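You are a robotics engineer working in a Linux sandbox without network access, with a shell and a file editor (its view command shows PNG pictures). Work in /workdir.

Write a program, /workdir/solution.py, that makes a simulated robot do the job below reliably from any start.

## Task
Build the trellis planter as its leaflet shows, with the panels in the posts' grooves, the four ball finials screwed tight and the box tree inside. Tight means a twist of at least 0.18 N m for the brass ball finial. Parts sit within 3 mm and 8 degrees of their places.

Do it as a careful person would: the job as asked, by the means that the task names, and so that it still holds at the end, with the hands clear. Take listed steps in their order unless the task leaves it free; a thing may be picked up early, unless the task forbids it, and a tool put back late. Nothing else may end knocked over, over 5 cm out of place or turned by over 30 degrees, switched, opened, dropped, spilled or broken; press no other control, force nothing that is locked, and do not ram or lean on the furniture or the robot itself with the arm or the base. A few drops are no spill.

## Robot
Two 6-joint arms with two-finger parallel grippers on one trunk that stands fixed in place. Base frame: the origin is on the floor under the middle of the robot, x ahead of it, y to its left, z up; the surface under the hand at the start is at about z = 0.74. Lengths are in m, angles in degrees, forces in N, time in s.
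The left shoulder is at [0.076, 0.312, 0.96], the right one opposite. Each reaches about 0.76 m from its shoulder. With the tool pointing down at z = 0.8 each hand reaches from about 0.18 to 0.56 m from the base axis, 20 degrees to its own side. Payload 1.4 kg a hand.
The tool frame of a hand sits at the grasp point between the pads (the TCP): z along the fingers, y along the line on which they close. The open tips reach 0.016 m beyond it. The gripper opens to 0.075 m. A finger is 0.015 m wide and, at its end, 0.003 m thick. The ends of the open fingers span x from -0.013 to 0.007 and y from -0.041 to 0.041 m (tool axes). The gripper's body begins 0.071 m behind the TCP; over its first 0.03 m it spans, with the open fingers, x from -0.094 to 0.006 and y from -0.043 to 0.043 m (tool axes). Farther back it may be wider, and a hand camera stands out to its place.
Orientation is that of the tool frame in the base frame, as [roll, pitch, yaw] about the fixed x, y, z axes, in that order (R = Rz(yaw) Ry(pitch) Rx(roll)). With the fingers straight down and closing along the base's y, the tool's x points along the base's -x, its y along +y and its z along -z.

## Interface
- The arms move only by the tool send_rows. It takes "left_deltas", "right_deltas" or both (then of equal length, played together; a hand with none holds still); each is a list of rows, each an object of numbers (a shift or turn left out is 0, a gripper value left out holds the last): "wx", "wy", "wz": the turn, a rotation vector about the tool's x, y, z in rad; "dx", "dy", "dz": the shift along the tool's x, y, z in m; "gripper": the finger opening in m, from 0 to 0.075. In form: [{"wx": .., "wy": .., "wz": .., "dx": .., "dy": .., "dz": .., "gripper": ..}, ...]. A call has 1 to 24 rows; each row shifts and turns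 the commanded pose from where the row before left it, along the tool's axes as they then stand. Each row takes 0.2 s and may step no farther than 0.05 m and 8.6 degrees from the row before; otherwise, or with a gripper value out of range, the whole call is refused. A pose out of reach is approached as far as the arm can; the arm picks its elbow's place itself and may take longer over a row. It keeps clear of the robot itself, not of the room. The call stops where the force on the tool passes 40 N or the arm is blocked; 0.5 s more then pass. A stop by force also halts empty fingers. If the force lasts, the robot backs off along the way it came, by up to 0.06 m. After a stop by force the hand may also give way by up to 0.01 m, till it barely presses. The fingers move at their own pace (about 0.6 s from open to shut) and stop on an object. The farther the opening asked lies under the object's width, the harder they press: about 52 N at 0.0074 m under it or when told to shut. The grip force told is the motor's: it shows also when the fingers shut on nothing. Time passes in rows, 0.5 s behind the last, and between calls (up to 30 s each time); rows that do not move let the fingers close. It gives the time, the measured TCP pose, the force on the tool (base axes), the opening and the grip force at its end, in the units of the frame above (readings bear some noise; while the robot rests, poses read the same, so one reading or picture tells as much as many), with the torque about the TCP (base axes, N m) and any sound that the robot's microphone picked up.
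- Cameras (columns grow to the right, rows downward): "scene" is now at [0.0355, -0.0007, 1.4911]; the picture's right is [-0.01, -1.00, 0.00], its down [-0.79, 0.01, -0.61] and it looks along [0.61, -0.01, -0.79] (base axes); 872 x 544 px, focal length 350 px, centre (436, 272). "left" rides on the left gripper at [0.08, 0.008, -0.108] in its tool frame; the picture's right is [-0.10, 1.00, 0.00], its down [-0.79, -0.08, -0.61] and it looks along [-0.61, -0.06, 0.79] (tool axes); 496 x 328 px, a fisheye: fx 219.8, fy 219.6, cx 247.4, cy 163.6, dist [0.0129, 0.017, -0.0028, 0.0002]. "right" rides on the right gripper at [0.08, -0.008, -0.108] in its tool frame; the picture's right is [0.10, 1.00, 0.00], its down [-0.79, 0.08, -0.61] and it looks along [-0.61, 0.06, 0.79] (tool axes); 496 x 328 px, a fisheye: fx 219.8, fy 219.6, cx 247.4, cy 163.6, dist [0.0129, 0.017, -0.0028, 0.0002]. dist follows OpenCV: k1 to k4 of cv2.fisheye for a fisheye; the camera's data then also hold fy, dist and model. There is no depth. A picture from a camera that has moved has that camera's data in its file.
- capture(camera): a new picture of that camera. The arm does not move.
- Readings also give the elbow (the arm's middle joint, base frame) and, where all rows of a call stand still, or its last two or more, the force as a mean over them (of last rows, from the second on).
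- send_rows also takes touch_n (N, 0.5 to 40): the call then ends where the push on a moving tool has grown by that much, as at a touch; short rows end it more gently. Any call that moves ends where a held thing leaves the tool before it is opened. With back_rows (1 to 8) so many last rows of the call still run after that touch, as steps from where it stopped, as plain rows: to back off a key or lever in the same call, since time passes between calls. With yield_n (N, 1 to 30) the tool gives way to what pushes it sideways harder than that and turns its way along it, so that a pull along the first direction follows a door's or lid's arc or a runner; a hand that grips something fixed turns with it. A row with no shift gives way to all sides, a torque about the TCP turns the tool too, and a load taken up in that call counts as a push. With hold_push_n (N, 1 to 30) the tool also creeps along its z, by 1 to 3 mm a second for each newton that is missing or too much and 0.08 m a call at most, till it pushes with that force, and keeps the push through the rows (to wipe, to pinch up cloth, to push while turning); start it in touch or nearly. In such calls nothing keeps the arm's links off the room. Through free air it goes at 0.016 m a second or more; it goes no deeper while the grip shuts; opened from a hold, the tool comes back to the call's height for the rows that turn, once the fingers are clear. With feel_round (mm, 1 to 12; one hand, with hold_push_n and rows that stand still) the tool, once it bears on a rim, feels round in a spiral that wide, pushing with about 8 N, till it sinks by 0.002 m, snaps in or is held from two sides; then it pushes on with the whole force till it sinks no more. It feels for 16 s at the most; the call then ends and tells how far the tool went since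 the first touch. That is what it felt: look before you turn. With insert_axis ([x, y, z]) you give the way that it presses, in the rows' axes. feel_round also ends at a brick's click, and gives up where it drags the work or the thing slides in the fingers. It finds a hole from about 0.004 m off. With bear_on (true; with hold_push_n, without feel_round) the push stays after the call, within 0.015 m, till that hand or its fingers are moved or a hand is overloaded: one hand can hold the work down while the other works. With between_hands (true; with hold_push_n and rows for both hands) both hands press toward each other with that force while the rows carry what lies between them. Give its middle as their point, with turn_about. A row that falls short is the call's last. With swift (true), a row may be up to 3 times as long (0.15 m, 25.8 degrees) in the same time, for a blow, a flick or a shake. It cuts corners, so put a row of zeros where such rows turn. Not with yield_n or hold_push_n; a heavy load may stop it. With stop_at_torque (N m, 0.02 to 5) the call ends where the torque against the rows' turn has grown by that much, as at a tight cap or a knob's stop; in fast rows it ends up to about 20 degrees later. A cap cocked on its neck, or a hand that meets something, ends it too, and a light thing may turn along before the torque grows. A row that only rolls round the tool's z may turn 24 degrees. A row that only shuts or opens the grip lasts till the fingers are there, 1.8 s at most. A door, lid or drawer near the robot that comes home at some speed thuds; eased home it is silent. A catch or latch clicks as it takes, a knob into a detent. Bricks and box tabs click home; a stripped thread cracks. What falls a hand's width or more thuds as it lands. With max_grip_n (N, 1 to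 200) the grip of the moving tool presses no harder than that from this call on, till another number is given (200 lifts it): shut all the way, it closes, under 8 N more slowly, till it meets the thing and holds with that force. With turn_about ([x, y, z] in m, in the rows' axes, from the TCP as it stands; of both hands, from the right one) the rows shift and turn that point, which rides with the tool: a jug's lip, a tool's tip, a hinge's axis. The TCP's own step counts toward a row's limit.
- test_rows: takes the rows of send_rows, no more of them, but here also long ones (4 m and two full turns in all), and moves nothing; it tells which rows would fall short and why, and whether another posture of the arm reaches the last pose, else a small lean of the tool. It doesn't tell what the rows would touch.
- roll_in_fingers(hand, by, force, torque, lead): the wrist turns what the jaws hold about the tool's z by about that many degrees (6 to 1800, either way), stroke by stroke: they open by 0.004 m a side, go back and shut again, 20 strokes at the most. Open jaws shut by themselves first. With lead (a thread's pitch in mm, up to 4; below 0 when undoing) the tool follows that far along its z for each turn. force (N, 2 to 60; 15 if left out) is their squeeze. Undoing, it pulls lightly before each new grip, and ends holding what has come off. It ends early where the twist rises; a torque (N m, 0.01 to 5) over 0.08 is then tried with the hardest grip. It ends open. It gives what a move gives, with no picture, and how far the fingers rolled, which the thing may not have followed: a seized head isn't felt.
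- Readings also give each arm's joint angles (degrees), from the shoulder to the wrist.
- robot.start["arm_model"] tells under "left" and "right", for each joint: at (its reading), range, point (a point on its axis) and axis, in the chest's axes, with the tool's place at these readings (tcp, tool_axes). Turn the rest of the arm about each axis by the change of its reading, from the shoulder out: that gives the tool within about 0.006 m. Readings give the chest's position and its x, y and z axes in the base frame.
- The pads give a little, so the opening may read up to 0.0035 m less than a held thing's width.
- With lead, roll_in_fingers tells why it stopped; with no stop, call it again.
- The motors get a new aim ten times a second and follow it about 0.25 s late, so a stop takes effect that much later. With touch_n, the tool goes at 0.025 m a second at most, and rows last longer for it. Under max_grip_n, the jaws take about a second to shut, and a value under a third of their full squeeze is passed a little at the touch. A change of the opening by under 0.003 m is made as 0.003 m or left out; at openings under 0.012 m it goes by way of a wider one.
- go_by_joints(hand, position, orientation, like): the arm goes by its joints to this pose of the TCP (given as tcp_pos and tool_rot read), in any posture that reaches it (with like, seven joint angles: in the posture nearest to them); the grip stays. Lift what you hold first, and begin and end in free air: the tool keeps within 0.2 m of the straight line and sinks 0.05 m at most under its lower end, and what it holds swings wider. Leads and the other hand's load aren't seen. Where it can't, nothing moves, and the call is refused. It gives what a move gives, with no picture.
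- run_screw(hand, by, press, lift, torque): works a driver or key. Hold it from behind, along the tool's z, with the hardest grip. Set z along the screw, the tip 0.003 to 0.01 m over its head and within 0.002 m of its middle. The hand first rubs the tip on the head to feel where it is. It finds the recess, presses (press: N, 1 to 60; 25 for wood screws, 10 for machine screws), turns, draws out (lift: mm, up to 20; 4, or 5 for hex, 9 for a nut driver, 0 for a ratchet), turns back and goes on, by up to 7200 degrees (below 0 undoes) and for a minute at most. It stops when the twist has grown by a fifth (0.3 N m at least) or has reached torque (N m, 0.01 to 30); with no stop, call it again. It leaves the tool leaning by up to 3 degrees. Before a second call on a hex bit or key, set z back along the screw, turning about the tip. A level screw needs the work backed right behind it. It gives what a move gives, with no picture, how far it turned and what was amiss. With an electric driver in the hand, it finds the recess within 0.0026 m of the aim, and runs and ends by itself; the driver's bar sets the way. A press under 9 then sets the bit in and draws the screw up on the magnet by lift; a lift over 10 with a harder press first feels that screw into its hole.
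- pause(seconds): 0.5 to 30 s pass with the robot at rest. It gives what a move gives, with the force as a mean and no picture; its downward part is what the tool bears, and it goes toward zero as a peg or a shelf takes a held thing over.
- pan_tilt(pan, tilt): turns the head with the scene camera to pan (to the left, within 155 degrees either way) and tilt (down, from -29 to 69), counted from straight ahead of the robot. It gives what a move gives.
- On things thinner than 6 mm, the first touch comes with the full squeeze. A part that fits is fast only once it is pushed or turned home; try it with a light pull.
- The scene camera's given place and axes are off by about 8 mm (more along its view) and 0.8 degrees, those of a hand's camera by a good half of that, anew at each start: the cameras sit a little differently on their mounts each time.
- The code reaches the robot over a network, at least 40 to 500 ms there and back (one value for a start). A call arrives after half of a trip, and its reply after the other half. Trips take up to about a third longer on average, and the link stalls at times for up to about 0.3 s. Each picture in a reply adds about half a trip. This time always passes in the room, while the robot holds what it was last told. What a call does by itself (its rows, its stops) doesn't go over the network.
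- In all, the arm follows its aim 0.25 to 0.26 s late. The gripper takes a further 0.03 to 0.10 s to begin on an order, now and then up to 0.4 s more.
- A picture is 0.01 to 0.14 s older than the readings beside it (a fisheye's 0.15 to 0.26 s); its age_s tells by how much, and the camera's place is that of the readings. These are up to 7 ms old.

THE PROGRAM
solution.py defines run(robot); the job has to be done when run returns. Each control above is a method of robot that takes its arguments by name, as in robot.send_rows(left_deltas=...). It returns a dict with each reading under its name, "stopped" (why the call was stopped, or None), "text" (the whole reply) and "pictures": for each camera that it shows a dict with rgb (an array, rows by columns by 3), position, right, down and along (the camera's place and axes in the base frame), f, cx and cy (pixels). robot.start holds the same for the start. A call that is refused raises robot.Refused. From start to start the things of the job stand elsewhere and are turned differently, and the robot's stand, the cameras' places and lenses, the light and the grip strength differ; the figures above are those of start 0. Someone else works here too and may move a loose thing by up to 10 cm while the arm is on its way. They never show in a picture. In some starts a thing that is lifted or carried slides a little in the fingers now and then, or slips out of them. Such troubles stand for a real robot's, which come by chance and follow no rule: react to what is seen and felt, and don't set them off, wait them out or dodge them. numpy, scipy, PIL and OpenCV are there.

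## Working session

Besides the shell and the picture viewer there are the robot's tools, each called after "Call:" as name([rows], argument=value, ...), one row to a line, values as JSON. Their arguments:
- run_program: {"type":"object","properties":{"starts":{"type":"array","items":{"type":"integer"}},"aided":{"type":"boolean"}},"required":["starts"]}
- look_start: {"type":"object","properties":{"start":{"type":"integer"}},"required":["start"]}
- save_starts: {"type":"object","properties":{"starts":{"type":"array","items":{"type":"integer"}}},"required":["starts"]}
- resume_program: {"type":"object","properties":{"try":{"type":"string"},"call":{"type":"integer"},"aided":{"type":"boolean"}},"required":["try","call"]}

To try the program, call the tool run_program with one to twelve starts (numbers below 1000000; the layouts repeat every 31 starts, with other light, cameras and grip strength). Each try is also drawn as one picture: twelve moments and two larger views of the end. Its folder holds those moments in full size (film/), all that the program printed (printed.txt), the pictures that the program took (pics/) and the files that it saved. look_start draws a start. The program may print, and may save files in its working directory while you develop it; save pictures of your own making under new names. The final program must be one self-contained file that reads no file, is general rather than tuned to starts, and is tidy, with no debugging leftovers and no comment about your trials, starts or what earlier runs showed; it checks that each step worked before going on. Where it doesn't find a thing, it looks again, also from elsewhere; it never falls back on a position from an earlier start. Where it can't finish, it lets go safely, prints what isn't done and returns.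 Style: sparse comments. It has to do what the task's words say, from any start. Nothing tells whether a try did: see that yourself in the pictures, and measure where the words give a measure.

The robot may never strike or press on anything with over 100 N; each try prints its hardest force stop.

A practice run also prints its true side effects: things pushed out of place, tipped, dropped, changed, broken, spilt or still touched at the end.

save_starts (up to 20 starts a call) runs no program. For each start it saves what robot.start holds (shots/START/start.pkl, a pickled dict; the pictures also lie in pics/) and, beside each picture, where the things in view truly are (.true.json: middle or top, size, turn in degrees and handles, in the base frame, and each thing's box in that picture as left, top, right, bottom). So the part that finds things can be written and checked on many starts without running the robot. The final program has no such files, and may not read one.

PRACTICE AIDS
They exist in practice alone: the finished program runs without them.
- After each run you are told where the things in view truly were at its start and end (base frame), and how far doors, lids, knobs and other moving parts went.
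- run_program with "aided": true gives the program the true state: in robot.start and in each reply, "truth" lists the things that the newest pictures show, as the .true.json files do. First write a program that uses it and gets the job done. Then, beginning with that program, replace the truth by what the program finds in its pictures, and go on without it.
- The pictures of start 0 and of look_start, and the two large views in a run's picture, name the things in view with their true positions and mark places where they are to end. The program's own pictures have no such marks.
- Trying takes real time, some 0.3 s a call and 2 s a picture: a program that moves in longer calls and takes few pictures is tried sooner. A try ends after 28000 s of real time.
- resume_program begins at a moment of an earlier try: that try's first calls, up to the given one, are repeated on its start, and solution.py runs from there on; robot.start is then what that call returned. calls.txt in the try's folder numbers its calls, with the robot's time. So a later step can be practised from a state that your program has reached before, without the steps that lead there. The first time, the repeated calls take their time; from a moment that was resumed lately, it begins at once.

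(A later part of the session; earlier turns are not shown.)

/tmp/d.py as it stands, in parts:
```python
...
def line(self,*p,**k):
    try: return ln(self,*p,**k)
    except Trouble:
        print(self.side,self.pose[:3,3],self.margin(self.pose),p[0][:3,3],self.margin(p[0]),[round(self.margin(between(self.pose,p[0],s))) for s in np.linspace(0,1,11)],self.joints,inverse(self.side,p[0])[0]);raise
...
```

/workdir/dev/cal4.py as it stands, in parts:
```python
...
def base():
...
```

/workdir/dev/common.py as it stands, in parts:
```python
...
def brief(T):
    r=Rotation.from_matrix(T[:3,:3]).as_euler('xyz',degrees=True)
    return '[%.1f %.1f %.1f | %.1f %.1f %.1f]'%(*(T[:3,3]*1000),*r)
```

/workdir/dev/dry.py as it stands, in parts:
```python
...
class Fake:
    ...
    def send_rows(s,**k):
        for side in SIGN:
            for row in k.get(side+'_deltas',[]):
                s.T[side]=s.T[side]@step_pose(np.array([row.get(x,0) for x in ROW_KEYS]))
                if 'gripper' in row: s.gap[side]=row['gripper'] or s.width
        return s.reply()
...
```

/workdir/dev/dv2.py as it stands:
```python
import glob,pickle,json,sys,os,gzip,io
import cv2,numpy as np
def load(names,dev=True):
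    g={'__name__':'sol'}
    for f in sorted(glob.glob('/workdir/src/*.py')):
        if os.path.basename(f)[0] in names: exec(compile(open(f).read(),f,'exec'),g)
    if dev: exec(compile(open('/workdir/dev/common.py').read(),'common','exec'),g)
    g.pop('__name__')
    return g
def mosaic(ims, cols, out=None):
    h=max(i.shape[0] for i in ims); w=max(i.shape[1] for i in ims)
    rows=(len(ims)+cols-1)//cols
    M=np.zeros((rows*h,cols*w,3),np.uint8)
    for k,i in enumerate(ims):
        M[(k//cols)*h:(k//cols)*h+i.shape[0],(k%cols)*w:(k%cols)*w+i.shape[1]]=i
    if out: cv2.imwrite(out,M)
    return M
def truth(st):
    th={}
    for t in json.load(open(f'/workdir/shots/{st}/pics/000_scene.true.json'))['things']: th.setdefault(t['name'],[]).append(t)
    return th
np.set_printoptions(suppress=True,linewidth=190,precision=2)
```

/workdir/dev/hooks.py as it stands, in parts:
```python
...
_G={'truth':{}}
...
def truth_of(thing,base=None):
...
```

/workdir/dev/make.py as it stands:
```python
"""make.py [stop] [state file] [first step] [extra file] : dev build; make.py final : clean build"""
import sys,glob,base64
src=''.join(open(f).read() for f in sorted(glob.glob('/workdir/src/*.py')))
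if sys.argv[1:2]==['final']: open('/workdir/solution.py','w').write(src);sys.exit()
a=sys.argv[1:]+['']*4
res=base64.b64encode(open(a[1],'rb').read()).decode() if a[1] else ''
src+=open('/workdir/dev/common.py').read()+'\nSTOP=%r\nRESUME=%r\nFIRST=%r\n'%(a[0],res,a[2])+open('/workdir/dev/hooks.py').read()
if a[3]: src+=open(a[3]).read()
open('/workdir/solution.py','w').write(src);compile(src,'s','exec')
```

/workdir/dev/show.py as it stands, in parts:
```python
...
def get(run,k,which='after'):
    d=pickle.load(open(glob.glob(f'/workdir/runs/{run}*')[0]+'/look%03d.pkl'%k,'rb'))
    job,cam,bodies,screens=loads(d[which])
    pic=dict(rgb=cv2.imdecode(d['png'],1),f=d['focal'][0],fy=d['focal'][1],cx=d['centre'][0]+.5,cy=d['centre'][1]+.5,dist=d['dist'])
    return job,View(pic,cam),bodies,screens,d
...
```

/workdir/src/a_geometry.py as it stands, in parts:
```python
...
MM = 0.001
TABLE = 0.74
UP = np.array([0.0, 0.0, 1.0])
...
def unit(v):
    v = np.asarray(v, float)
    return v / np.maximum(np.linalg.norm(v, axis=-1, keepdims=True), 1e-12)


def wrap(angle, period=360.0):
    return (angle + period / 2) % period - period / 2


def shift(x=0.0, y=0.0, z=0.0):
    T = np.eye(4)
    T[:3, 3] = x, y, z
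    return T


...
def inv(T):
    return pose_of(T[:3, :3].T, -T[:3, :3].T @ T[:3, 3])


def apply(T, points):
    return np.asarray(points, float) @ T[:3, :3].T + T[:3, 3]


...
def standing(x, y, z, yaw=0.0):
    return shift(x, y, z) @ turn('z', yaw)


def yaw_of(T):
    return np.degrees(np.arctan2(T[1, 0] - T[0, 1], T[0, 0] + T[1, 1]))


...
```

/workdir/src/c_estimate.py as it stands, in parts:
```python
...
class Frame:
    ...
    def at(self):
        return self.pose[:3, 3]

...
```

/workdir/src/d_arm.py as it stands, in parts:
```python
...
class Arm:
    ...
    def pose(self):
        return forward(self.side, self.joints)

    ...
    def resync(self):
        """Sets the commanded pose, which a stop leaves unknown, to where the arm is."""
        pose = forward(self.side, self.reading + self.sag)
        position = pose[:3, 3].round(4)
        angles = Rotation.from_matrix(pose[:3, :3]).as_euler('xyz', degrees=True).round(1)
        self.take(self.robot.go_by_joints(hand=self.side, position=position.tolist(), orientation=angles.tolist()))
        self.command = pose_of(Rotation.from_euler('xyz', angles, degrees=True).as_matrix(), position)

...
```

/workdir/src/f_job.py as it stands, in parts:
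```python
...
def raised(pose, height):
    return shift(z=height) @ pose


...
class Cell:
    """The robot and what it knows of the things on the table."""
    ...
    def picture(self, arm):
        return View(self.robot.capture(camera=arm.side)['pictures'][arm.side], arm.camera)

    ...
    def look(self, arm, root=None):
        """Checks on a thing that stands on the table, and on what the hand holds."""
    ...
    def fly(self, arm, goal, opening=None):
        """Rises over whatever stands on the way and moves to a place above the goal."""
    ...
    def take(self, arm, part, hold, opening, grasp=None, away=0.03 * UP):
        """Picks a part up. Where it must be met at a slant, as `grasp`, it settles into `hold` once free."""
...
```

```bash
cd /workdir/dev && python show.py 020_start17 41 42 -s 3 -b 110,0,380,270 -c 2; sed -n 1,150p ../src/b_shapes.py
```

```text
# ---------------------------------------------------------------- shapes

class Shape:
    """A part's edges as sample points and its bulk as convex solids. Given in mm, kept in m."""

    def __init__(self, spacing=2.5):
        self.spacing = spacing * MM
        self.samples = np.zeros((0, 13))
        self.cones, self.balls, self.solids, self.paints = [], [], [], []
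        self.skin = np.zeros((0, 3))

    def edge(self, a, b, face1, face2, weight=1.0):
        a, b = np.array(a) * MM, np.array(b) * MM
        count = max(2, round(np.linalg.norm(b - a) / self.spacing))
        rows = [np.r_[a + f * (b - a), unit(b - a), face1, face2, weight]
                for f in (np.arange(count) + 0.75) / (count + 0.5)]
        self.samples = np.vstack([self.samples, rows])

    def outline(self, corners, z, face, weight=1.0):
        """A level polygon; material lies to the left of its sides."""
        for a, b in zip(corners, np.roll(corners, -1, axis=0)):
            self.edge([*a, z], [*b, z], face, unit([b[1] - a[1], a[0] - b[0], 0]), weight)

    def uprights(self, corners, z0, z1, weight=1.0):
        for a, b, c in zip(np.roll(corners, 1, axis=0), corners, np.roll(corners, -1, axis=0)):
            n1, n2 = unit([b[1] - a[1], a[0] - b[0], 0]), unit([c[1] - b[1], b[0] - c[0], 0])
            if np.cross(n1, n2)[2] > 0:
                self.edge([*b, z0], [*b, z1], n1, n2, weight)

    def circle(self, centre, radius, face, outward=1.0, weight=1.0):
        ways = np.c_[ring(1.0, max(10, round(2 * np.pi * radius * MM / self.spacing)))]
        rows = [np.r_[(np.array(centre) + radius * np.r_[way, 0]) * MM, -way[1], way[0], 0, face, outward * way, 0, weight]
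                for way in ways]
        self.samples = np.vstack([self.samples, rows])

    def cone(self, centre, z0, r0, z1, r1, weight=1.0):
        self.cones.append((np.array(centre) * MM, z0 * MM, r0 * MM, z1 * MM, r1 * MM, weight))

    def ball(self, centre, radius, lowest, weight=1.0):
        self.balls.append((np.array(centre) * MM, radius * MM, lowest * MM, weight))

    def solid(self, corners):
        corners = np.array(corners) * MM
        hull = ConvexHull(corners)
        self.solids.append(np.unique(hull.equations.round(7), axis=0))
        for i, j in {tuple(sorted(pair)) for face in hull.simplices for pair in itertools.combinations(face, 2)}:
            count = int(np.linalg.norm(corners[i] - corners[j]) / (12 * MM)) + 2
            self.skin = np.vstack([self.skin, np.linspace(corners[i], corners[j], count)])
        self.skin = np.unique(self.skin.round(5), axis=0)

    def prism(self, corners, z0, z1, top=None):
        top = corners if top is None else top
        self.solid([[*c, z0] for c in corners] + [[*c, z1] for c in top])

    def paint(self, tint, spots, z, weight=1.0):
        """Spots at which a picture shows this colour, or, with a weight below 0, does not."""
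        self.paints.append((tint, np.array([[*spot, h] for spot in spots for h in np.ravel(z)]) * MM, weight))

    def edges_from(self, eye):
        """Points, tangents and weights of the edges that face the eye."""
        point, tangent, n1, n2 = (self.samples[:, i:i + 3] for i in (0, 3, 6, 9))
        sight = unit(eye - point)
        facing = np.maximum((sight * n1).sum(1), (sight * n2).sum(1)) > 0.08
        parts = [np.c_[point, tangent, self.samples[:, 12]][facing]]
        for centre, z0, r0, z1, r1, weight in self.cones:
            count = max(2, round((z1 - z0) / self.spacing))
            f = (np.arange(count) + 0.75) / (count + 0.5)
            slope, off = (r1 - r0) / (z1 - z0), eye[:2] - centre
            cosine = (r0 + slope * (eye[2] - z0)) / np.linalg.norm(off)
            for side in (1, -1) if abs(cosine) < 0.95 else ():
                a = np.arctan2(off[1], off[0]) + side * np.arccos(cosine)
                out = np.array([np.cos(a), np.sin(a), 0])
                point = np.r_[centre, z0] + np.outer(f * (z1 - z0), UP) + np.outer(r0 + f * (r1 - r0), out)
                parts.append(np.c_[point, np.tile(np.r_[unit(UP + slope * out), weight], (count, 1))])
        for centre, radius, lowest, weight in self.balls:
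            sight, sine = unit(eye - centre), radius / np.linalg.norm(eye - centre)
            across = unit(np.cross(sight, [0.1, 0.2, 1]))
            ways = ring(1.0, max(24, round(7 * radius / self.spacing))) @ [across, np.cross(sight, across)]
            point = centre + radius * (sine * sight + np.sqrt(1 - sine ** 2) * ways)
            parts.append(np.c_[point, np.cross(sight, ways), np.full(len(ways), weight)][point[:, 2] > lowest])
        return np.vstack(parts)

    def hides(self, eye, points):
        hidden = np.zeros(len(points), bool)
        for planes in self.solids:
            height = points @ planes[:, :3].T + planes[:, 3]
            rate = planes[:, :3] @ eye + planes[:, 3] - height
            crossing = -height / np.where(np.abs(rate) < 1e-9, 1e-9, rate)
            enter = np.where(rate < -1e-9, crossing, 0).max(1)
            hidden |= np.where(rate < -1e-9, 1, crossing).min(1) > np.maximum(enter, 0)
        return hidden

    def distance(self, points):
        """A lower bound on how far the nearest of the points lies outside."""
        return min(((points @ planes[:, :3].T + planes[:, 3]).max(1).min() for planes in self.solids), default=1.0)


def square(half_x, half_y=None, centre=(0.0, 0.0)):
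    half_y = half_x if half_y is None else half_y
    return np.array([[-half_x, -half_y], [half_x, -half_y], [half_x, half_y], [-half_x, half_y]]) + centre


def ring(radius, count=12):
    angles = np.arange(count) * 2 * np.pi / count
    return radius * np.column_stack([np.cos(angles), np.sin(angles)])


def border(half):
    return np.vstack([square(half), square(half, half / 3), square(half / 3, half)])


def base_shape():
    shape = Shape(3.0)
    shape.outline(square(75.3), 26, UP)
    shape.outline(square(75.6), 8, -UP, 0.3)
    shape.uprights(square(75.3), 10, 24, 0.3)
    shape.prism(square(74.8), 8.5, 25.5)
    shape.circle([0, 0, 31], 31.9, UP, -1, 0.3)
    for corner in square(56):
        shape.uprights(square(4, centre=corner), 28, 103, 0.5)
        shape.cone(corner, 113, 2.5, 131, 2.5)
        shape.prism(square(3.6, centre=corner), 26, 108)
        shape.prism(ring(2.1, 6) + corner, 108, 133)
    shape.paint('slate', np.vstack([border(67), square(12)]), 26)
    shape.paint('slate', border(90), 20, -1.0)
    return shape


def post_shape():
    shape, h, g, d = Shape(2.0), 12, 3.8, 7.55
    section = np.array([[-h, -h], [h, -h], [h, -g], [d, -g], [d, g], [h, g],
                        [h, h], [g, h], [g, d], [-g, d], [-g, h], [-h, h]])
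    shape.outline(section, 86, UP, 1.5)
    shape.outline(square(4.5)[::-1], 86, UP, 1.5)
    shape.outline(section, 0, -UP, 0.7)
    shape.uprights(section, 1, 85, 0.5)
    shape.prism(square(11.6), 0.4, 85.6)
    shape.paint('green', square(5), (15, 70), 0.4)
    return shape


def panel_shape():
    shape = Shape(2.5)
    shape.outline(square(47.5, 3), 85, UP)
    shape.outline(square(47.5, 3), 0, -UP, 0.5)
    shape.uprights(square(47.5, 3), 1, 84, 0.5)
    shape.prism(square(47.1, 2.7), 0.4, 84.6)
    shape.paint('white', [(-35, 0), (0, 0), (35, 0)], (50, 78), 0.3)
```

View /workdir/v/a.png

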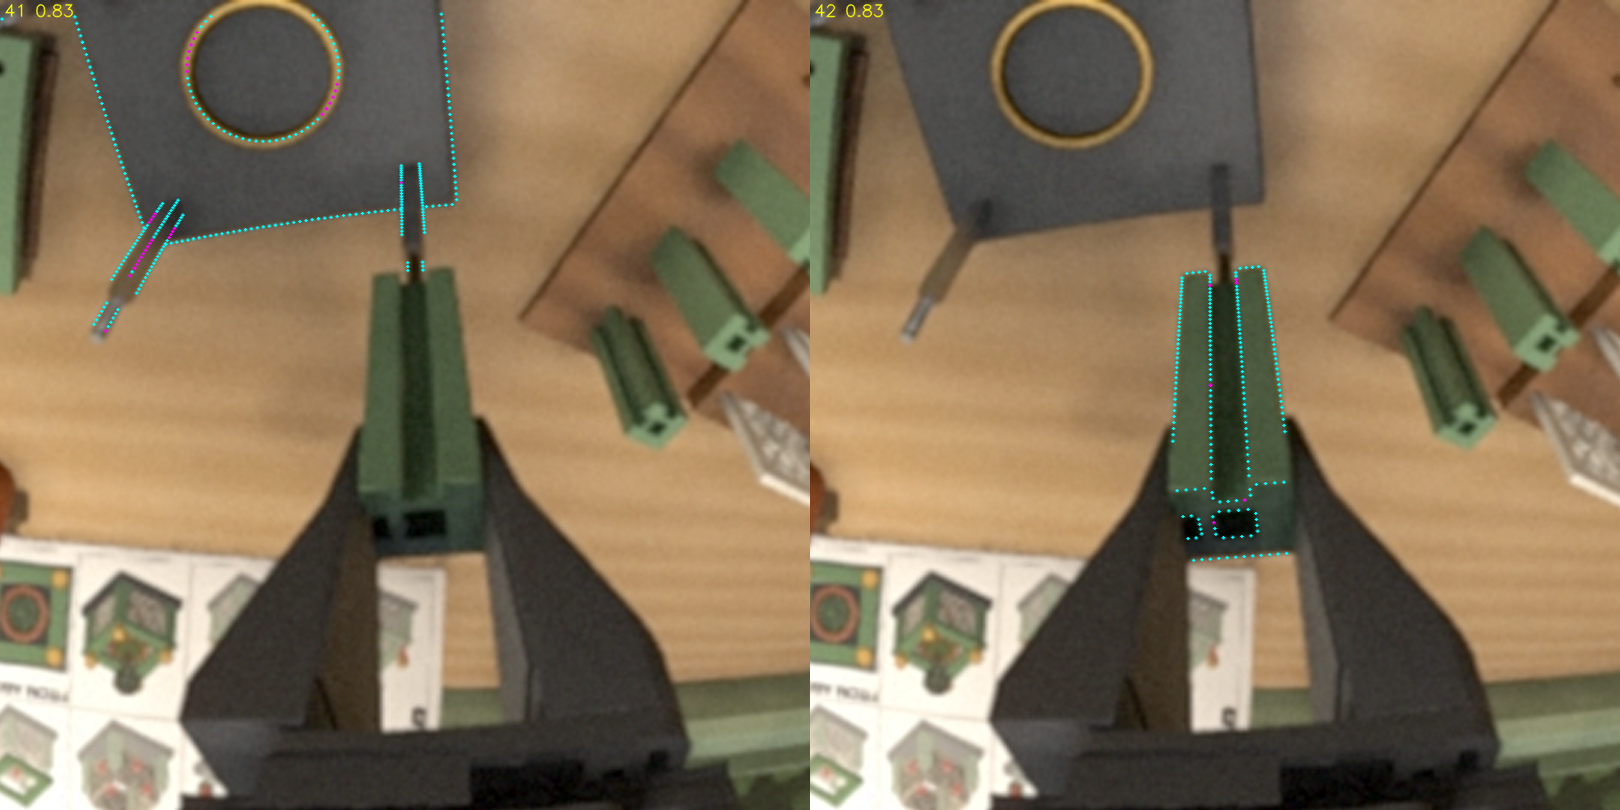

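```bash
cd /workdir && for s in 0 9; do echo "=== $s"; cut -c1-200 runs/020_start$s/printed.txt | grep -E '^(==|way|hover|stroke|down|seated|TROUBLE|   !!)' | head -84; done
```

```text
=== 0
== prepare call 0
== base call 14
== post 1 call 105
way left [3.0 -0.0 78.5 | 180.0 10.0 -0.0] [56.0 56.0 26.0 | 0.0 0.0 180.0] 0.002
hover [-0.8 -0.6 113.0 | -0.2 -0.2 0.1] TRUE [-56.  55. 140.] yaw 0 tilt 1
stroke [0.1 -0.7 97.2 | -0.1 -0.1 0.0]
down [-1.6 0.8 2.5 | 0.2 0.3 0.0]
seated post 0.89 [-0.2 0.1 0.3 | 0.0 -0.1 0.0] TRUE [-56.  56.  26.] yaw 0 tilt 0
== post 2 call 132
way left [-3.0 0.0 78.5 | 180.0 10.0 180.0] [-56.0 56.0 26.0 | 0.0 0.0 -90.0] 0.002
hover [0.6 1.1 117.6 | 0.3 -0.3 -0.5] TRUE [-55. -56. 145.] yaw 0 tilt 1
stroke [-0.8 -0.7 97.4 | -0.2 0.2 -0.2]
down [0.6 -0.2 1.5 | 0.1 -0.2 0.0]
seated post 0.86 [-0.1 -0.1 -0.9 | 0.0 -0.0 -0.4] TRUE [-56. -56.  26.] yaw 0 tilt 0
== post 3 call 158
way left [0.0 2.9 78.2 | 180.0 15.0 90.0] [-56.0 -56.0 26.0 | 0.0 0.0 0.0] 0.002
hover [0.1 0.0 114.3 | 0.5 -0.0 0.1] TRUE [ 56. -57. 141.] yaw 0 tilt 1
stroke [0.4 -0.6 99.8 | 0.0 -0.2 0.0]
down [-0.4 -0.9 5.0 | -0.3 -0.1 -0.0]
seated post 0.85 [0.3 -0.1 -0.0 | -0.0 0.1 -0.7] TRUE [ 57. -56.  26.] yaw 0 tilt 0
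== post 4 call 186
way left [2.6 -0.0 77.5 | 180.0 30.0 -0.0] [56.0 -56.0 26.0 | 0.0 0.0 90.0] 0.002
hover [-1.6 -0.5 117.0 | -0.2 0.2 0.0] TRUE [ 58.  56. 143.] yaw 0 tilt 0
stroke [-0.5 0.2 97.7 | 0.1 -0.1 -0.2]
down [-0.6 -0.4 3.0 | 0.0 0.0 0.2]
seated post 0.85 [-0.0 0.2 -0.0 | -0.0 0.0 -0.6] TRUE [56. 55. 26.] yaw 0 tilt 0
== panel 1 call 212
way left [5.7 -0.0 81.2 | 180.0 10.0 -0.0] [0.0 -56.0 26.0 | 0.0 0.0 180.0]
hover [-1.1 0.6 95.4 | 0.1 0.4 0.2] TRUE [ 58.   -0.  120.5] yaw 0 tilt 0
stroke [0.5 0.4 78.1 | 0.2 0.1 0.1]
down [-0.2 0.8 2.4 | 0.2 0.0 0.0]
seated panel 0.97 [-0.0 0.1 1.5 | -0.0 -0.0 0.1] TRUE [57.  -1.  25.5] yaw 0 tilt 0
== panel 2 call 239
way left [5.7 -0.0 81.2 | 180.0 10.0 -0.0] [56.0 -0.0 26.0 | 0.0 0.0 90.0]
hover [0.7 -0.6 91.9 | 0.2 -0.2 -0.2] TRUE [  1.   57.  116.5] yaw 0 tilt 1
stroke [0.0 -0.3 77.9 | 0.1 -0.0 0.2]
down [0.1 0.4 2.0 | 0.2 -0.2 -0.0]
seated panel 0.67 [-0.0 0.2 1.4 | -0.1 -0.0 -0.6] TRUE [ 1.  55.  25.5] yaw 0 tilt 0
== panel 3 call 265
way left [-3.0 -0.5 82.0 | 176.0 0.0 180.0] [0.0 56.0 26.0 | 0.0 0.0 -0.0]
hover [0.8 -0.2 96.2 | -0.0 -0.3 0.1] TRUE [-55.   -0.  125.5] yaw 0 tilt 1
stroke [-1.0 0.8 75.3 | 0.3 0.4 -0.0]
down [-1.2 0.9 -1.9 | 0.5 0.5 0.0]
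seated panel 0.97 [0.0 0.5 0.7 | -0.2 -0.0 -0.2] TRUE [-56.   -1.   25.5] yaw 0 tilt 0
== panel 4 call 292
way left [-3.0 -3.4 88.4 | 160.0 0.0 180.0] [-56.0 0.0 26.0 | 0.0 0.0 -90.0]
hover [1.7 1.5 96.3 | 0.2 -0.2 -0.3] TRUE [  3.  -56.1 118.5] yaw 0 tilt 1
stroke [-0.1 0.1 75.1 | -0.2 0.4 -0.1]
down [-2.4 -1.1 4.7 | -0.1 0.4 -0.1]
seated panel 0.97 [-0.0 -0.2 0.7 | 0.1 0.0 -0.1] TRUE [ -1.  -57.   25.5] yaw 0 tilt 0
== rim call 320
hover [4.1 1.7 31.2 | 0.1 -1.3 0.0] TRUE [ -1.9   3.  143. ] yaw 0 tilt 1
stroke [0.6 -0.2 12.5 | 0.1 -0.1 0.1]
down [1.2 0.6 1.5 | 0.1 -0.0 -0.2]
seated rim 0.88 [0.5 -0.0 0.3 | 0.1 0.1 -0.2] TRUE [  0.   0. 112.] yaw 0 tilt 0
== finial 1 call 344
hover [-1.5 0.8 10.1 | 0.2 0.2 -0.1] TRUE [-56.   56.  134.5] yaw -42 tilt 2
stroke [-1.7 0.5 3.0 | 0.1 -0.1 -0.0]
hover [-1.8 0.0 7.8 | 0.1 0.4 -0.2] TRUE [-56.   56.  131.5] yaw -42 tilt 0
stroke [-2.6 0.2 2.3 | 0.1 0.2 -0.0]
hover [-0.1 0.2 14.7 | -0.1 -0.4 -0.2] TRUE [-57.   56.  138.5] yaw -42 tilt 1
stroke [-1.9 0.6 3.3 | -0.0 -0.0 0.2]
hover [1.4 -0.5 13.9 | -0.2 -0.8 -0.2] TRUE [-59.   58.  137.5] yaw -42 tilt 1
stroke [-0.7 0.1 8.1 | -0.1 -0.8 0.1]
TROUBLE finial 1 a pose is out of reach call 376
=== 9
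== prepare call 0
== base call 16
== post 1 call 106
way left [-3.0 0.0 78.5 | 180.0 10.0 180.0] [-56.0 56.0 26.0 | 0.0 0.0 -90.0] 0.002
hover [0.3 0.4 115.9 | -0.0 0.2 -0.1] TRUE [-56. -55. 142.] yaw 0 tilt 0
stroke [0.3 -0.5 98.7 | -0.1 -0.0 -0.1]
down [0.3 -1.1 1.3 | -0.2 -0.1 -0.1]
seated post 0.79 [0.0 -0.0 0.2 | 0.0 -0.0 -0.6] TRUE [-56. -56.  26.] yaw 0 tilt 0
== post 2 call 133
way left [0.0 3.0 78.5 | 180.0 10.0 90.0] [-56.0 -56.0 26.0 | 0.0 0.0 0.0] 0.002
hover [0.2 0.9 114.8 | 0.2 0.1 0.2] TRUE [ 54. -56. 142.] yaw 0 tilt 0
stroke [0.9 -0.9 100.4 | -0.1 -0.1 0.1]
down [0.4 -1.8 2.1 | -0.1 -0.1 -0.0]
seated post 0.82 [0.3 -0.0 -0.4 | 0.0 0.1 -0.7] TRUE [ 56. -56.  26.] yaw 0 tilt 0
== post 3 call 160
way left [3.0 -0.0 78.5 | 180.0 10.0 -0.0] [56.0 56.0 26.0 | 0.0 0.0 180.0] 0.002
hover [0.5 0.4 115.5 | -0.1 0.0 -0.1] TRUE [-56.  54. 143.] yaw 0 tilt 0
stroke [0.5 0.0 99.4 | -0.1 -0.1 -0.1]
down [-0.6 0.2 1.7 | 0.0 0.1 -0.0]
seated post 0.87 [-0.1 0.3 -0.0 | -0.1 -0.0 0.3] TRUE [-56.  57.  26.] yaw 0 tilt 0
== post 4 call 186
way left [2.8 -0.0 78.0 | 180.0 20.0 -0.0] [56.0 -56.0 26.0 | 0.0 0.0 90.0] 0.002
hover [-0.5 0.5 115.8 | -0.1 0.0 0.1] TRUE [ 56.  55. 142.] yaw 0 tilt 0
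stroke [-0.7 0.3 99.4 | 0.0 0.2 0.1]
down [-1.1 -0.1 3.3 | -0.1 0.2 0.0]
seated post 0.79 [0.1 0.3 -0.2 | -0.1 0.0 0.8] TRUE [56. 56. 26.] yaw 1 tilt 0
== panel 1 call 212
way left [-5.7 0.0 81.2 | 180.0 10.0 180.0] [0.0 -56.0 26.0 | 0.0 0.0 0.0]
hover [0.0 -0.6 95.0 | -0.0 -0.1 0.1] TRUE [ 57.    0.  120.5] yaw 0 tilt 0
stroke [-2.1 0.6 86.0 | -0.0 0.3 -0.7]
hover [-0.2 0.3 93.9 | 0.0 0.1 0.1] TRUE [ 56.    0.  118.5] yaw 0 tilt 0
stroke [-0.6 0.4 77.5 | 0.1 0.2 0.0]
down [-1.4 1.6 1.2 | 0.2 0.1 0.1]
seated panel 0.97 [-0.0 0.6 0.9 | -0.2 0.0 0.0] TRUE [55.  -1.  25.5] yaw 0 tilt 0
== panel 2 call 244
way left [-5.7 0.0 81.2 | 180.0 10.0 180.0] [56.0 -0.0 26.0 | 0.0 0.0 -90.0]
hover [-1.1 -0.5 94.3 | -0.1 0.0 -0.3] TRUE [ -1.   56.  119.5] yaw -1 tilt 0
stroke [-1.6 0.2 76.9 | 0.1 0.3 -0.0]
down [-0.2 -0.6 1.1 | -0.2 0.1 0.0]
seated panel 0.97 [-0.0 -0.4 0.2 | 0.1 -0.0 -0.1] TRUE [ 0.  55.  25.5] yaw 0 tilt 0
== panel 3 call 270
way left [-5.7 0.0 81.2 | 180.0 10.0 180.0] [-56.0 0.0 26.0 | 0.0 0.0 -90.0]
hover [-0.0 -0.6 93.2 | 0.1 0.1 -0.1] TRUE [ -0.  -57.  117.5] yaw 0 tilt 0
stroke [0.2 -0.2 78.2 | 0.0 0.1 -0.1]
down [-0.3 -0.5 2.7 | -0.1 0.1 -0.0]
seated panel 0.97 [-0.0 -0.1 0.2 | 0.0 0.0 0.1] TRUE [ -0.  -57.   25.5] yaw 0 tilt 0
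== panel 4 call 295
way left [-3.0 -0.5 82.0 | 176.0 0.0 180.0] [0.0 56.0 26.0 | 0.0 0.0 -0.0]
TROUBLE panel 4 the fingers do not get round the panel call 303
way left [-3.0 -0.5 82.0 | 176.0 0.0 180.0] [0.0 56.0 26.0 | 0.0 0.0 -0.0]
hover [0.2 -0.2 94.5 | -0.2 -0.0 -0.1] TRUE [-56.    0.  122.5] yaw 0 tilt 0
stroke [0.0 0.3 78.2 | 0.1 0.1 0.0]
down [-1.2 0.6 -0.5 | 0.2 0.3 0.1]
seated panel 0.97 [-0.0 0.4 0.7 | -0.2 0.0 0.3] TRUE [-57.    0.   25.5] yaw 0 tilt 0
== rim call 334
hover [-0.1 -2.7 22.2 | -0.9 0.1 0.2] TRUE [  1.   0. 132.] yaw 0 tilt 1
stroke [1.5 -0.9 13.2 | -0.4 -0.3 -0.2]
down [0.1 -0.7 2.8 | -0.2 -0.1 0.2]
seated rim 0.89 [0.1 0.2 0.4 | 0.0 -0.0 0.2] TRUE [ -1.  -1. 112.] yaw 0 tilt 0
== finial 1 call 358
hover [-1.1 -0.0 12.8 | -0.1 -0.3 -0.0] TRUE [ 55.   56.  138.5] yaw 28 tilt 1
stroke [-1.5 -0.0 2.2 | -0.1 0.1 -0.0]
hover [-0.2 -0.3 12.5 | -0.0 -0.2 -0.3] TRUE [ 54.   57.  137.5] yaw 27 tilt 0
stroke [-1.5 -0.4 5.6 | -0.1 0.1 0.1]
hover [-0.8 0.0 12.6 | -0.0 -0.3 -0.0] TRUE [ 54.   56.  137.5] yaw 27 tilt 1
stroke [-0.7 0.0 5.9 | 0.0 -0.1 -0.1]
hover [-0.7 0.3 12.3 | -0.1 -0.5 0.0] TRUE [ 54.   56.  137.5] yaw 27 tilt 1
stroke [-0.1 0.2 7.1 | -0.1 -0.2 0.0]
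hover [0.6 -0.0 14.3 | -0.0 -0.5 -0.0] TRUE [ 53.   57.  139.5] yaw 27 tilt 2
stroke [0.1 0.0 6.7 | -0.0 -0.3 -0.0]
TROUBLE finial 1 the finial does not go in call 397
```

```bash
cd /workdir/dev && cat > bias.py <<'E'
"""bias.py run.. : error of the held part against the base, at every look that has both (forward, left, up in mm)"""
from show import *
H={'post':.043,'panel':.0425,'rim':.005,'finial':.0165,'tree':.0975,'base':.0665}
def true_base(job,T):
    b=[t for t in T if t['name']=='slate base']
    if not b: return None
    y=yaw_of(job.base.pose)
    return standing(*b[0]['centre'][:2],TABLE,y+wrap(b[0]['yaw']-y,90))
def error(job,part,T,cam):
    B=true_base(job,T)
    c=apply(B@inv(job.base.pose)@part.pose,[0,0,H[part.kind]])
    ts=[t for t in T if part.kind in t['name'] and 'rest' not in t['name'] and 'rack' not in t['name']]
    t=min(ts,key=lambda t:np.linalg.norm(t['centre']-c))
    f=unit((part.at-cam.at)*[1,1,0]);e=(c-t['centre'])*1000
    return np.array([e@f,e@np.cross(UP,f),e[2]])
def pairs(run):
    fs=sorted(glob.glob(glob.glob(f'/workdir/runs/{run}*')[0]+'/look*.pkl'));prev=None
    for f in fs:
        d=pickle.load(open(f,'rb'));k=int(f[-7:-4])
        if prev and 'base' in prev[1]['kinds'] and d['kinds'] in H and d['kinds']!='base' and np.array_equal(d['png'],prev[1]['png']): yield prev[0],k
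        prev=k,d
if __name__=='__main__':
  for run in sys.argv[1:]:
    out={}
    for a,b in pairs(run):
        job,v,bodies,screens,d=get(run,b)
        try: out.setdefault(d['kinds'],[]).append((b,error(job,bodies[0],d['truth'],v.camera)))
        except Exception as e: pass
    for kind,l in out.items():
        print(run,kind,' '.join('%d(%.1f,%.1f,%.1f)'%(k,*e) for k,e in l[1::2]))
E
python bias.py 020_start0 020_start3 020_start9 020_start17 020_start29
```

```text
020_start0 post 45(2.0,0.5,-1.0) 54(-0.7,0.8,-1.4) 63(0.3,1.1,-0.7) 72(-0.5,0.4,0.0)
020_start0 panel 81(0.7,1.5,0.9) 90(-1.5,-0.3,1.4) 99(0.6,0.8,-3.3) 108(-1.5,1.3,3.8)
020_start0 rim 117(0.5,-0.8,0.2)
020_start0 finial 126(-1.6,0.4,3.1) 130(-1.7,-0.3,3.8) 134(-1.1,-0.4,3.7) 138(-2.4,-0.4,3.9)
020_start3 post 46(-0.3,-0.1,-0.9) 55(0.2,1.2,-1.4) 64(2.8,0.5,-2.3) 68(2.5,0.6,-2.4) 72(2.5,0.3,-2.8) 76(2.8,0.2,-2.6) 80(2.6,0.8,-2.6)
020_start9 post 45(0.5,-0.5,-0.1) 54(1.3,0.3,-1.2) 63(1.5,-0.4,-1.5) 72(0.5,0.4,-0.2)
020_start9 panel 81(-0.0,0.5,0.5) 85(-0.1,0.3,1.4) 94(-0.1,-0.4,0.8) 103(0.0,0.3,1.7) 119(0.2,-0.1,-2.0)
020_start9 rim 128(-1.1,-1.2,2.2)
020_start9 finial 137(-1.8,-0.8,1.8) 141(-2.4,-1.1,2.5) 145(-2.2,-1.5,2.6) 149(-2.2,-1.2,2.3) 153(-2.3,-1.5,2.3)
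020_start17 post 38(4.4,-0.2,-2.5) 42(4.6,-0.6,-2.1) 46(4.5,-0.3,-2.2) 50(4.6,-0.2,-2.5) 54(3.6,0.0,-2.7)
020_start29 post 41(1.5,0.1,-2.0) 45(0.4,-0.1,-1.1) 49(0.8,-0.6,-1.9) 58(1.1,-0.4,-0.5) 67(1.7,0.7,-0.4) 71(2.0,0.8,0.1) 87(2.6,-0.1,-0.9) 91(1.4,0.1,-0.5) 95(1.7,0.6,-0.6) 99(1.2,-0.0,0.5) 103(1.3,-0.3,-0.3)
```

```bash
cd /workdir/dev && grep -E 'look.*base' ../runs/020_start17/printed.txt | head -12 | cut -c1-100; python show.py 020_start17 11 35 -s 3.2 -c 1 -n -b 0,0,496,220
```

```text
   look 7 call 18 base 0.90 moved [ 2.8 -6.2 -3.9] [-0.   0.3  0.3] (0.3s)
   look 11 call 20 base 0.85 moved [ 1.5 10.  -2.9] [0.4 2.8 2.9] (0.7s)
   look 12 call 22 base 0.83 moved [-0.5 -0.6  0.6] [-0.3 -0.1  0. ] (0.2s)
   look 13 call 24 base 0.81 moved [-0.2 -0.1  0.3] [-0.1 -0.   0. ] (0.3s)
   look 14 call 29 base 0.78 moved [ 0.1 11.2 -8.7] [6.6 1.  1.5] (0.4s)
   look 15 call 32 base 0.81 moved [-0.1 -6.4  5.1] [-4.6 -0.3 -0.5] (0.3s)
   look 16 call 35 base 0.82 moved [ 0.2 -2.3  1.9] [-1.9 -0.1  0.1] (0.4s)
   look 17 call 38 base 0.77 moved [-0.  -0.1 -0.1] [-0.2  0.3  0.3] (0.3s)
   look 18 call 41 base 0.77 moved [ 0.9 -1.   1.1] [-1.2 -0.2  0.7] (0.4s)
   look 19 call 44 base 0.80 moved [11.8 17.1 -1. ] [ 0.6  0.5 14.3] (0.3s)
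   look 20 call 47 base 0.76 moved [ 9.8 10.9  0.1] [-0.7  0.2 11. ] (0.3s)
   look 21 call 50 base 0.72 moved [-0.1  0.   0.1] [-0. -0. -0.] (0.4s)
```

View /workdir/v/a.png

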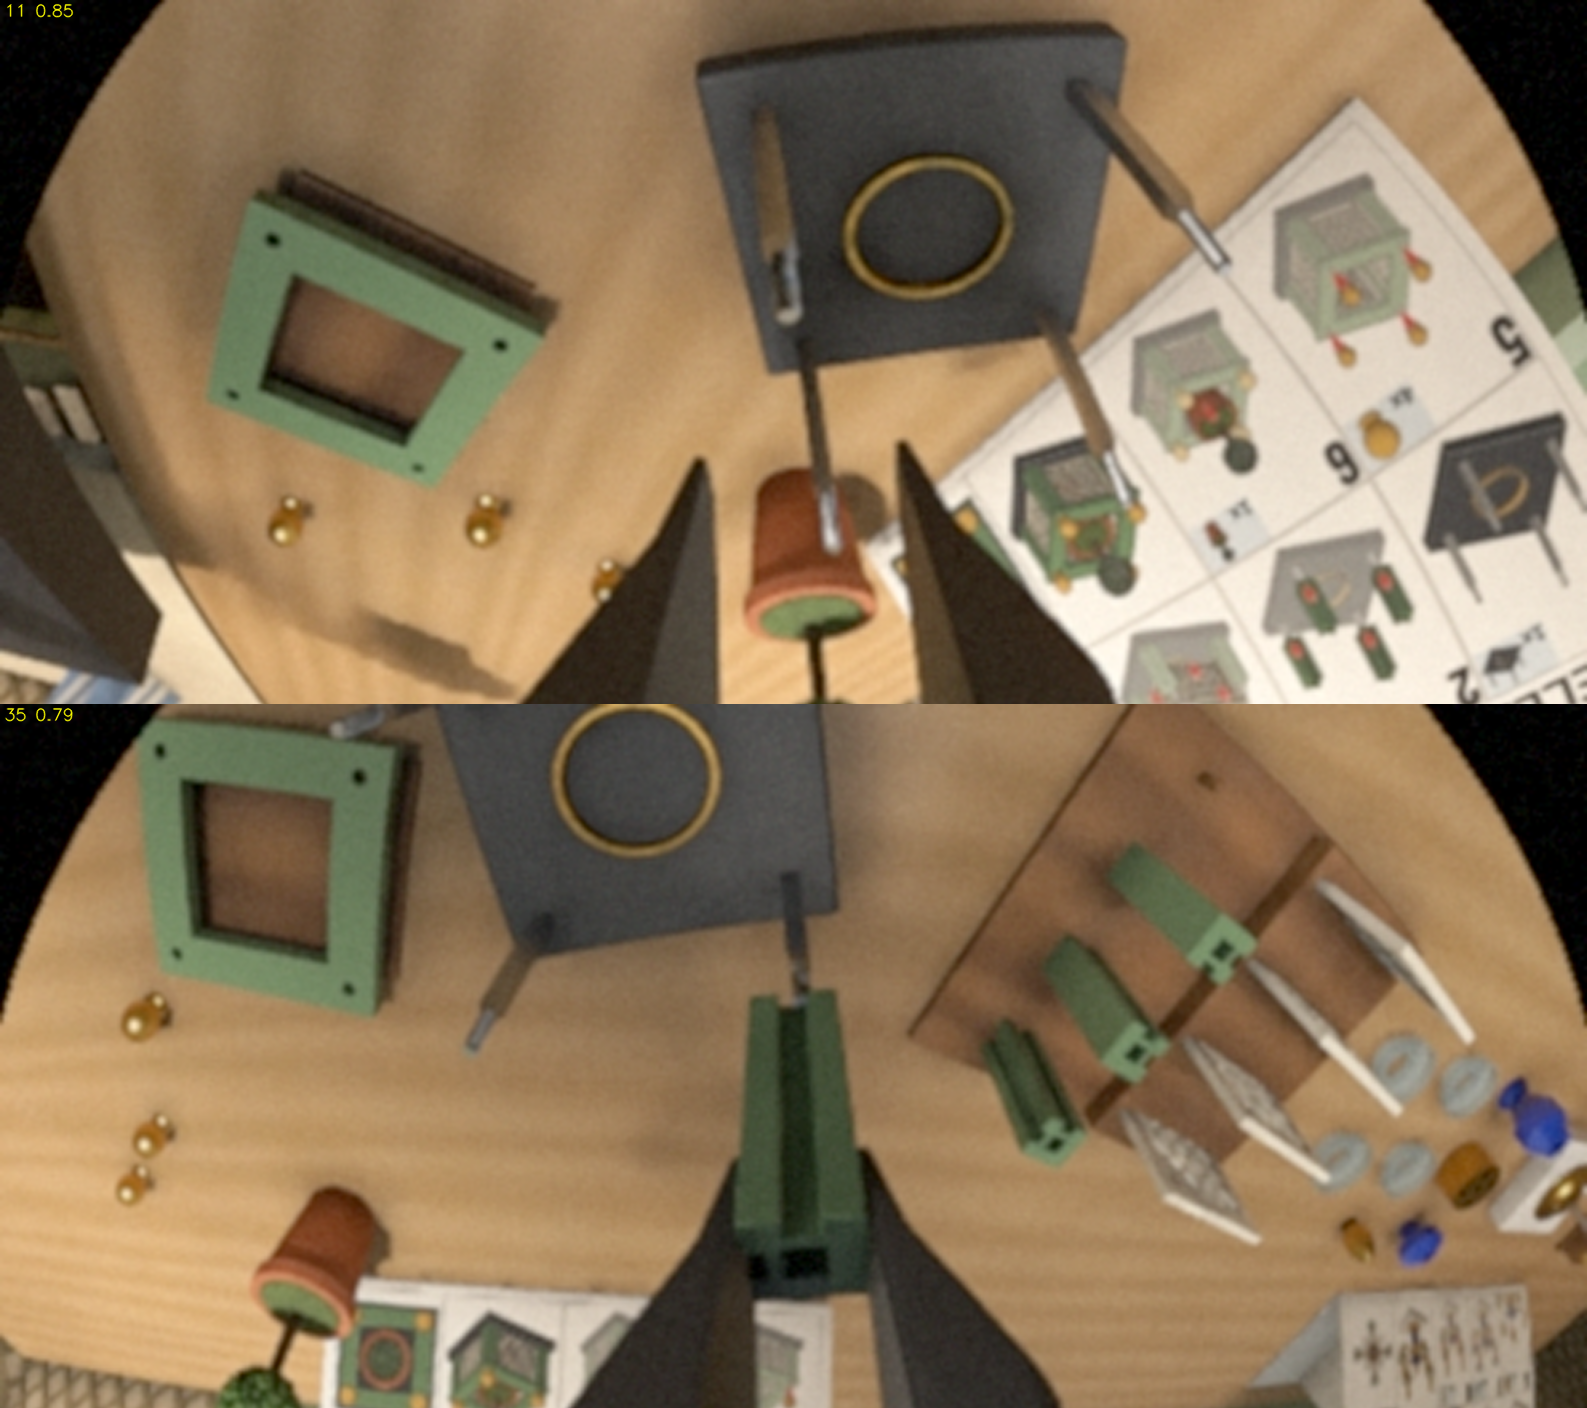

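```bash
cd /workdir && for s in 0 9; do cut -c1-150 runs/020_start$s/printed.txt | sed -n '/== finial 1/,/^stroke/p' ; done; cd dev;  python show.py 020_start9 136 137 -s 3.5 -b 130,20,360,250 -c 2
```

```text
== finial 1 call 344
plan 7.102262745943015
   look 119 call 346 finial 0.66 moved [-5.  -1.6 -0.2] [-0.   0.1  0. ] (0.1s)
   look 120 call 348 finial 0.53 moved [-0.5  1.7  0.7] [-0.  -0.1  0.1] (0.1s)
   look 121 call 350 finial 0.54 moved [-0.3  0.   0.7] [-0.  -0.2  0. ] (0.1s)
   look 122 call 354 finial 0.58 moved [ 0.8 -0.2  0.1] [-0.2 -0.6 -0. ] (0.2s)
   look 123 call 358 base+panel+post+rim 0.72 moved [4.1 1.8 2.4] [ 0.5 -0.3 -0.3] (0.6s)
   look 124 call 358 finial 0.70 moved [ 0.4 -0.2  0.3] [-0.2 -0.6 -0. ] (0.1s)
   look 125 call 360 base+panel+post+rim 0.72 moved [-0.6 -0.5 -0.9] [-0.1  0.1  0.1] (0.6s)
   look 126 call 360 finial 0.65 moved [ 0. -0.  0.] [-0.1 -0.3 -0. ] (0.1s)
hover [-1.5 0.8 10.1 | 0.2 0.2 -0.1] TRUE [-56.   56.  134.5] yaw -42 tilt 2
stroke [-1.7 0.5 3.0 | 0.1 -0.1 -0.0]
== finial 1 call 358
plan 4.447600217049092
   look 130 call 360 finial 0.77 moved [-4.8  3.6 -0.3] [ 0.   0.1 -0. ] (0.1s)
   look 131 call 362 finial 0.64 moved [-0.3  0.9  0.7] [-0.  -0.1  0. ] (0.1s)
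   look 132 call 364 finial 0.58 moved [-0.9  0.8 -0. ] [-0.  0.  0.] (0.1s)
   look 133 call 368 finial 0.55 moved [ 0.8 -0.1  2. ] [-0.  0.  0.] (0.1s)
   look 134 call 372 base+panel+post+rim 0.79 moved [2.3 0.1 1.1] [ 0.2 -0.2 -0.1] (0.7s)
   look 135 call 372 finial 0.76 moved [-0.3 -0.1 -0.1] [-0.1 -0.3 -0. ] (0.1s)
   look 136 call 374 base+panel+post+rim 0.77 moved [-0.7  0.5  0.2] [0.  0.  0.1] (0.6s)
   look 137 call 374 finial 0.74 moved [-0.2 -0.   0.1] [-0.  -0.3 -0. ] (0.1s)
hover [-1.1 -0.0 12.8 | -0.1 -0.3 -0.0] TRUE [ 55.   56.  138.5] yaw 28 tilt 1
stroke [-1.5 -0.0 2.2 | -0.1 0.1 -0.0]
```

View /workdir/v/a.png

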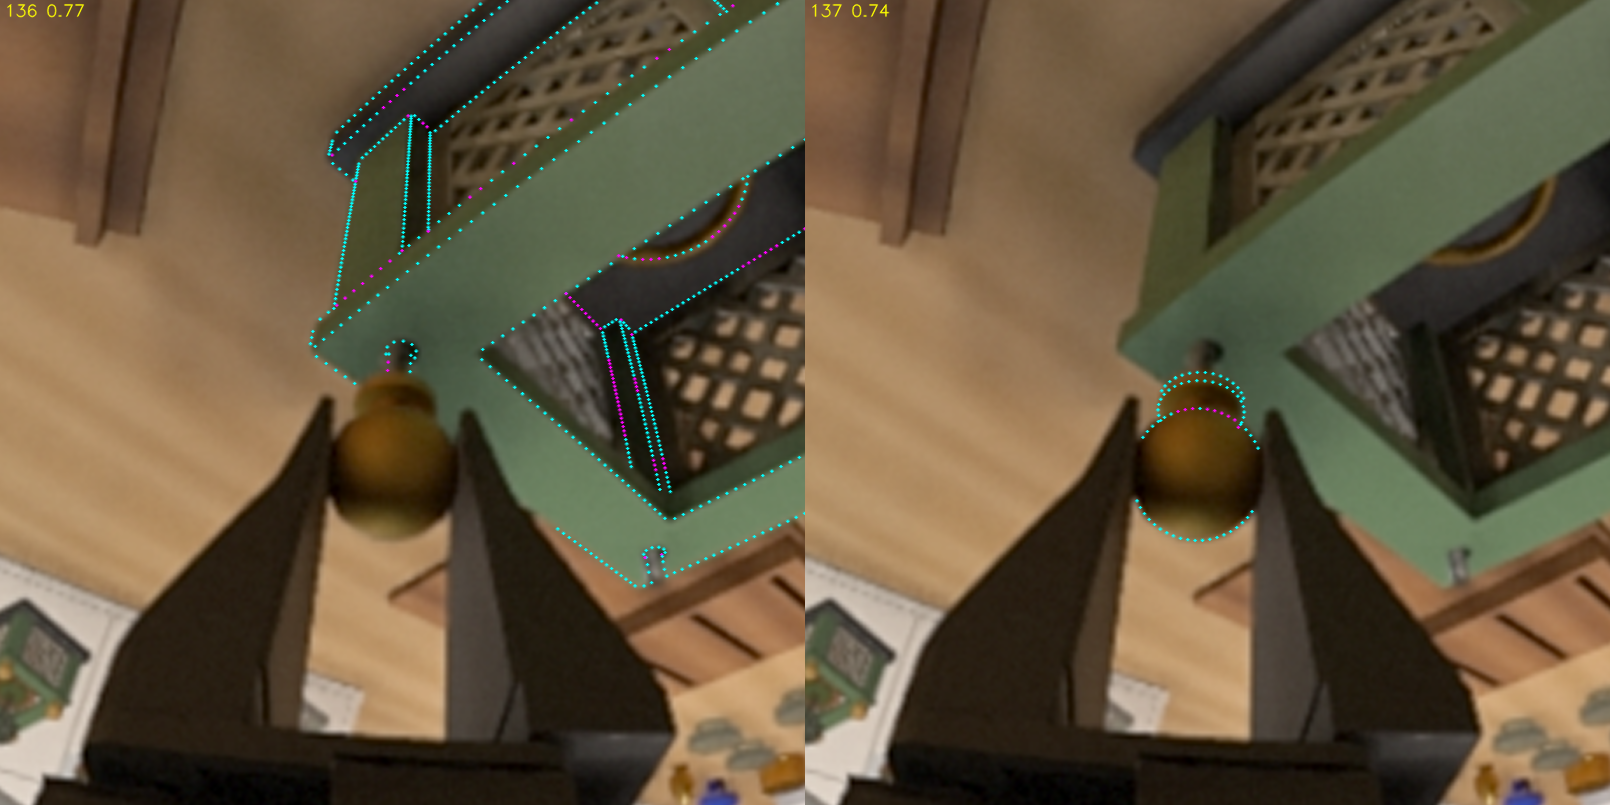

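```bash
cd /workdir && python - <<'E'
import json
for t in json.load(open('shots/0/pics/000_scene.true.json'))['things']:
    if any(k in t['name'] for k in('finial','post','base','rim')): print(t['name'],t.get('size'))
E
cat > dev/x_feel.py <<'E'

def _insert(self, arm, target, seat, entry, release=0.001, above=0.02):
    part = arm.held
    def goal(height,dx=0,dy=0): return shift(dx,dy,0)@raised(target.pose @ seat, height) @ inv(arm.palm.local @ part.local)
    self.fly(arm, goal(entry + above)); arm.line(goal(entry + above)); self.look(arm, target)
    for dx,dy,push,w in OFFS:
        arm.line(goal(entry + 0.008)); self.look(arm, target)
        arm.line(goal(entry + 0.002,dx*MM,dy*MM),free=False); self.picture(arm)
        print('start',dx,dy,push,w, brief(inv(target.pose @ seat) @ part.pose), truth_of(part, target))
        t=_G['last']['time']
        r=self.robot.send_rows(**{arm.side+'_deltas':[{'dz':0.0}]*3},hold_push_n=push,feel_round=w,insert_axis=(-arm.pose[2,:3]).round(3).tolist())
        print({k:v for k,v in r.items() if k not in('pictures','text','truth') and not k.startswith(('left','right','chest'))},r[arm.side+'_force'],'dt',r['time']-t)
        arm.take(r);self.picture(arm)
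        print('felt', brief(inv(target.pose @ seat) @ part.pose), truth_of(part, target))
        arm.resync();self.picture(arm)
        print('resync', brief(inv(target.pose @ seat) @ part.pose), truth_of(part, target))
        arm.line(raised(arm.pose,entry+.012-(part.at[2]-(target.pose@seat)[2,3])),free=False,speed=0.01); self.look(arm, target)
    raise SystemError('end')
Cell.insert=_insert
OFFS=[(0,0,8,5),(3,0,8,5),(-1,0,8,5),(3,3,8,6),(6,-2,4,6),(0,0,4,6)]
E
python dev/make.py '' runs/020_start17/state_post1.bin 'post 1' dev/x_feel.py
```

```text
slate base [0.152, 0.152, 0.133]
grooved corner post [0.024, 0.024, 0.086]
grooved corner post [0.024, 0.024, 0.086]
grooved corner post [0.024, 0.024, 0.086]
grooved corner post [0.024, 0.024, 0.086]
square top rim [0.142, 0.142, 0.01]
brass ball finial [0.027, 0.025, 0.033]
brass ball finial [0.027, 0.025, 0.033]
brass ball finial [0.027, 0.025, 0.033]
brass ball finial [0.027, 0.025, 0.033]
```

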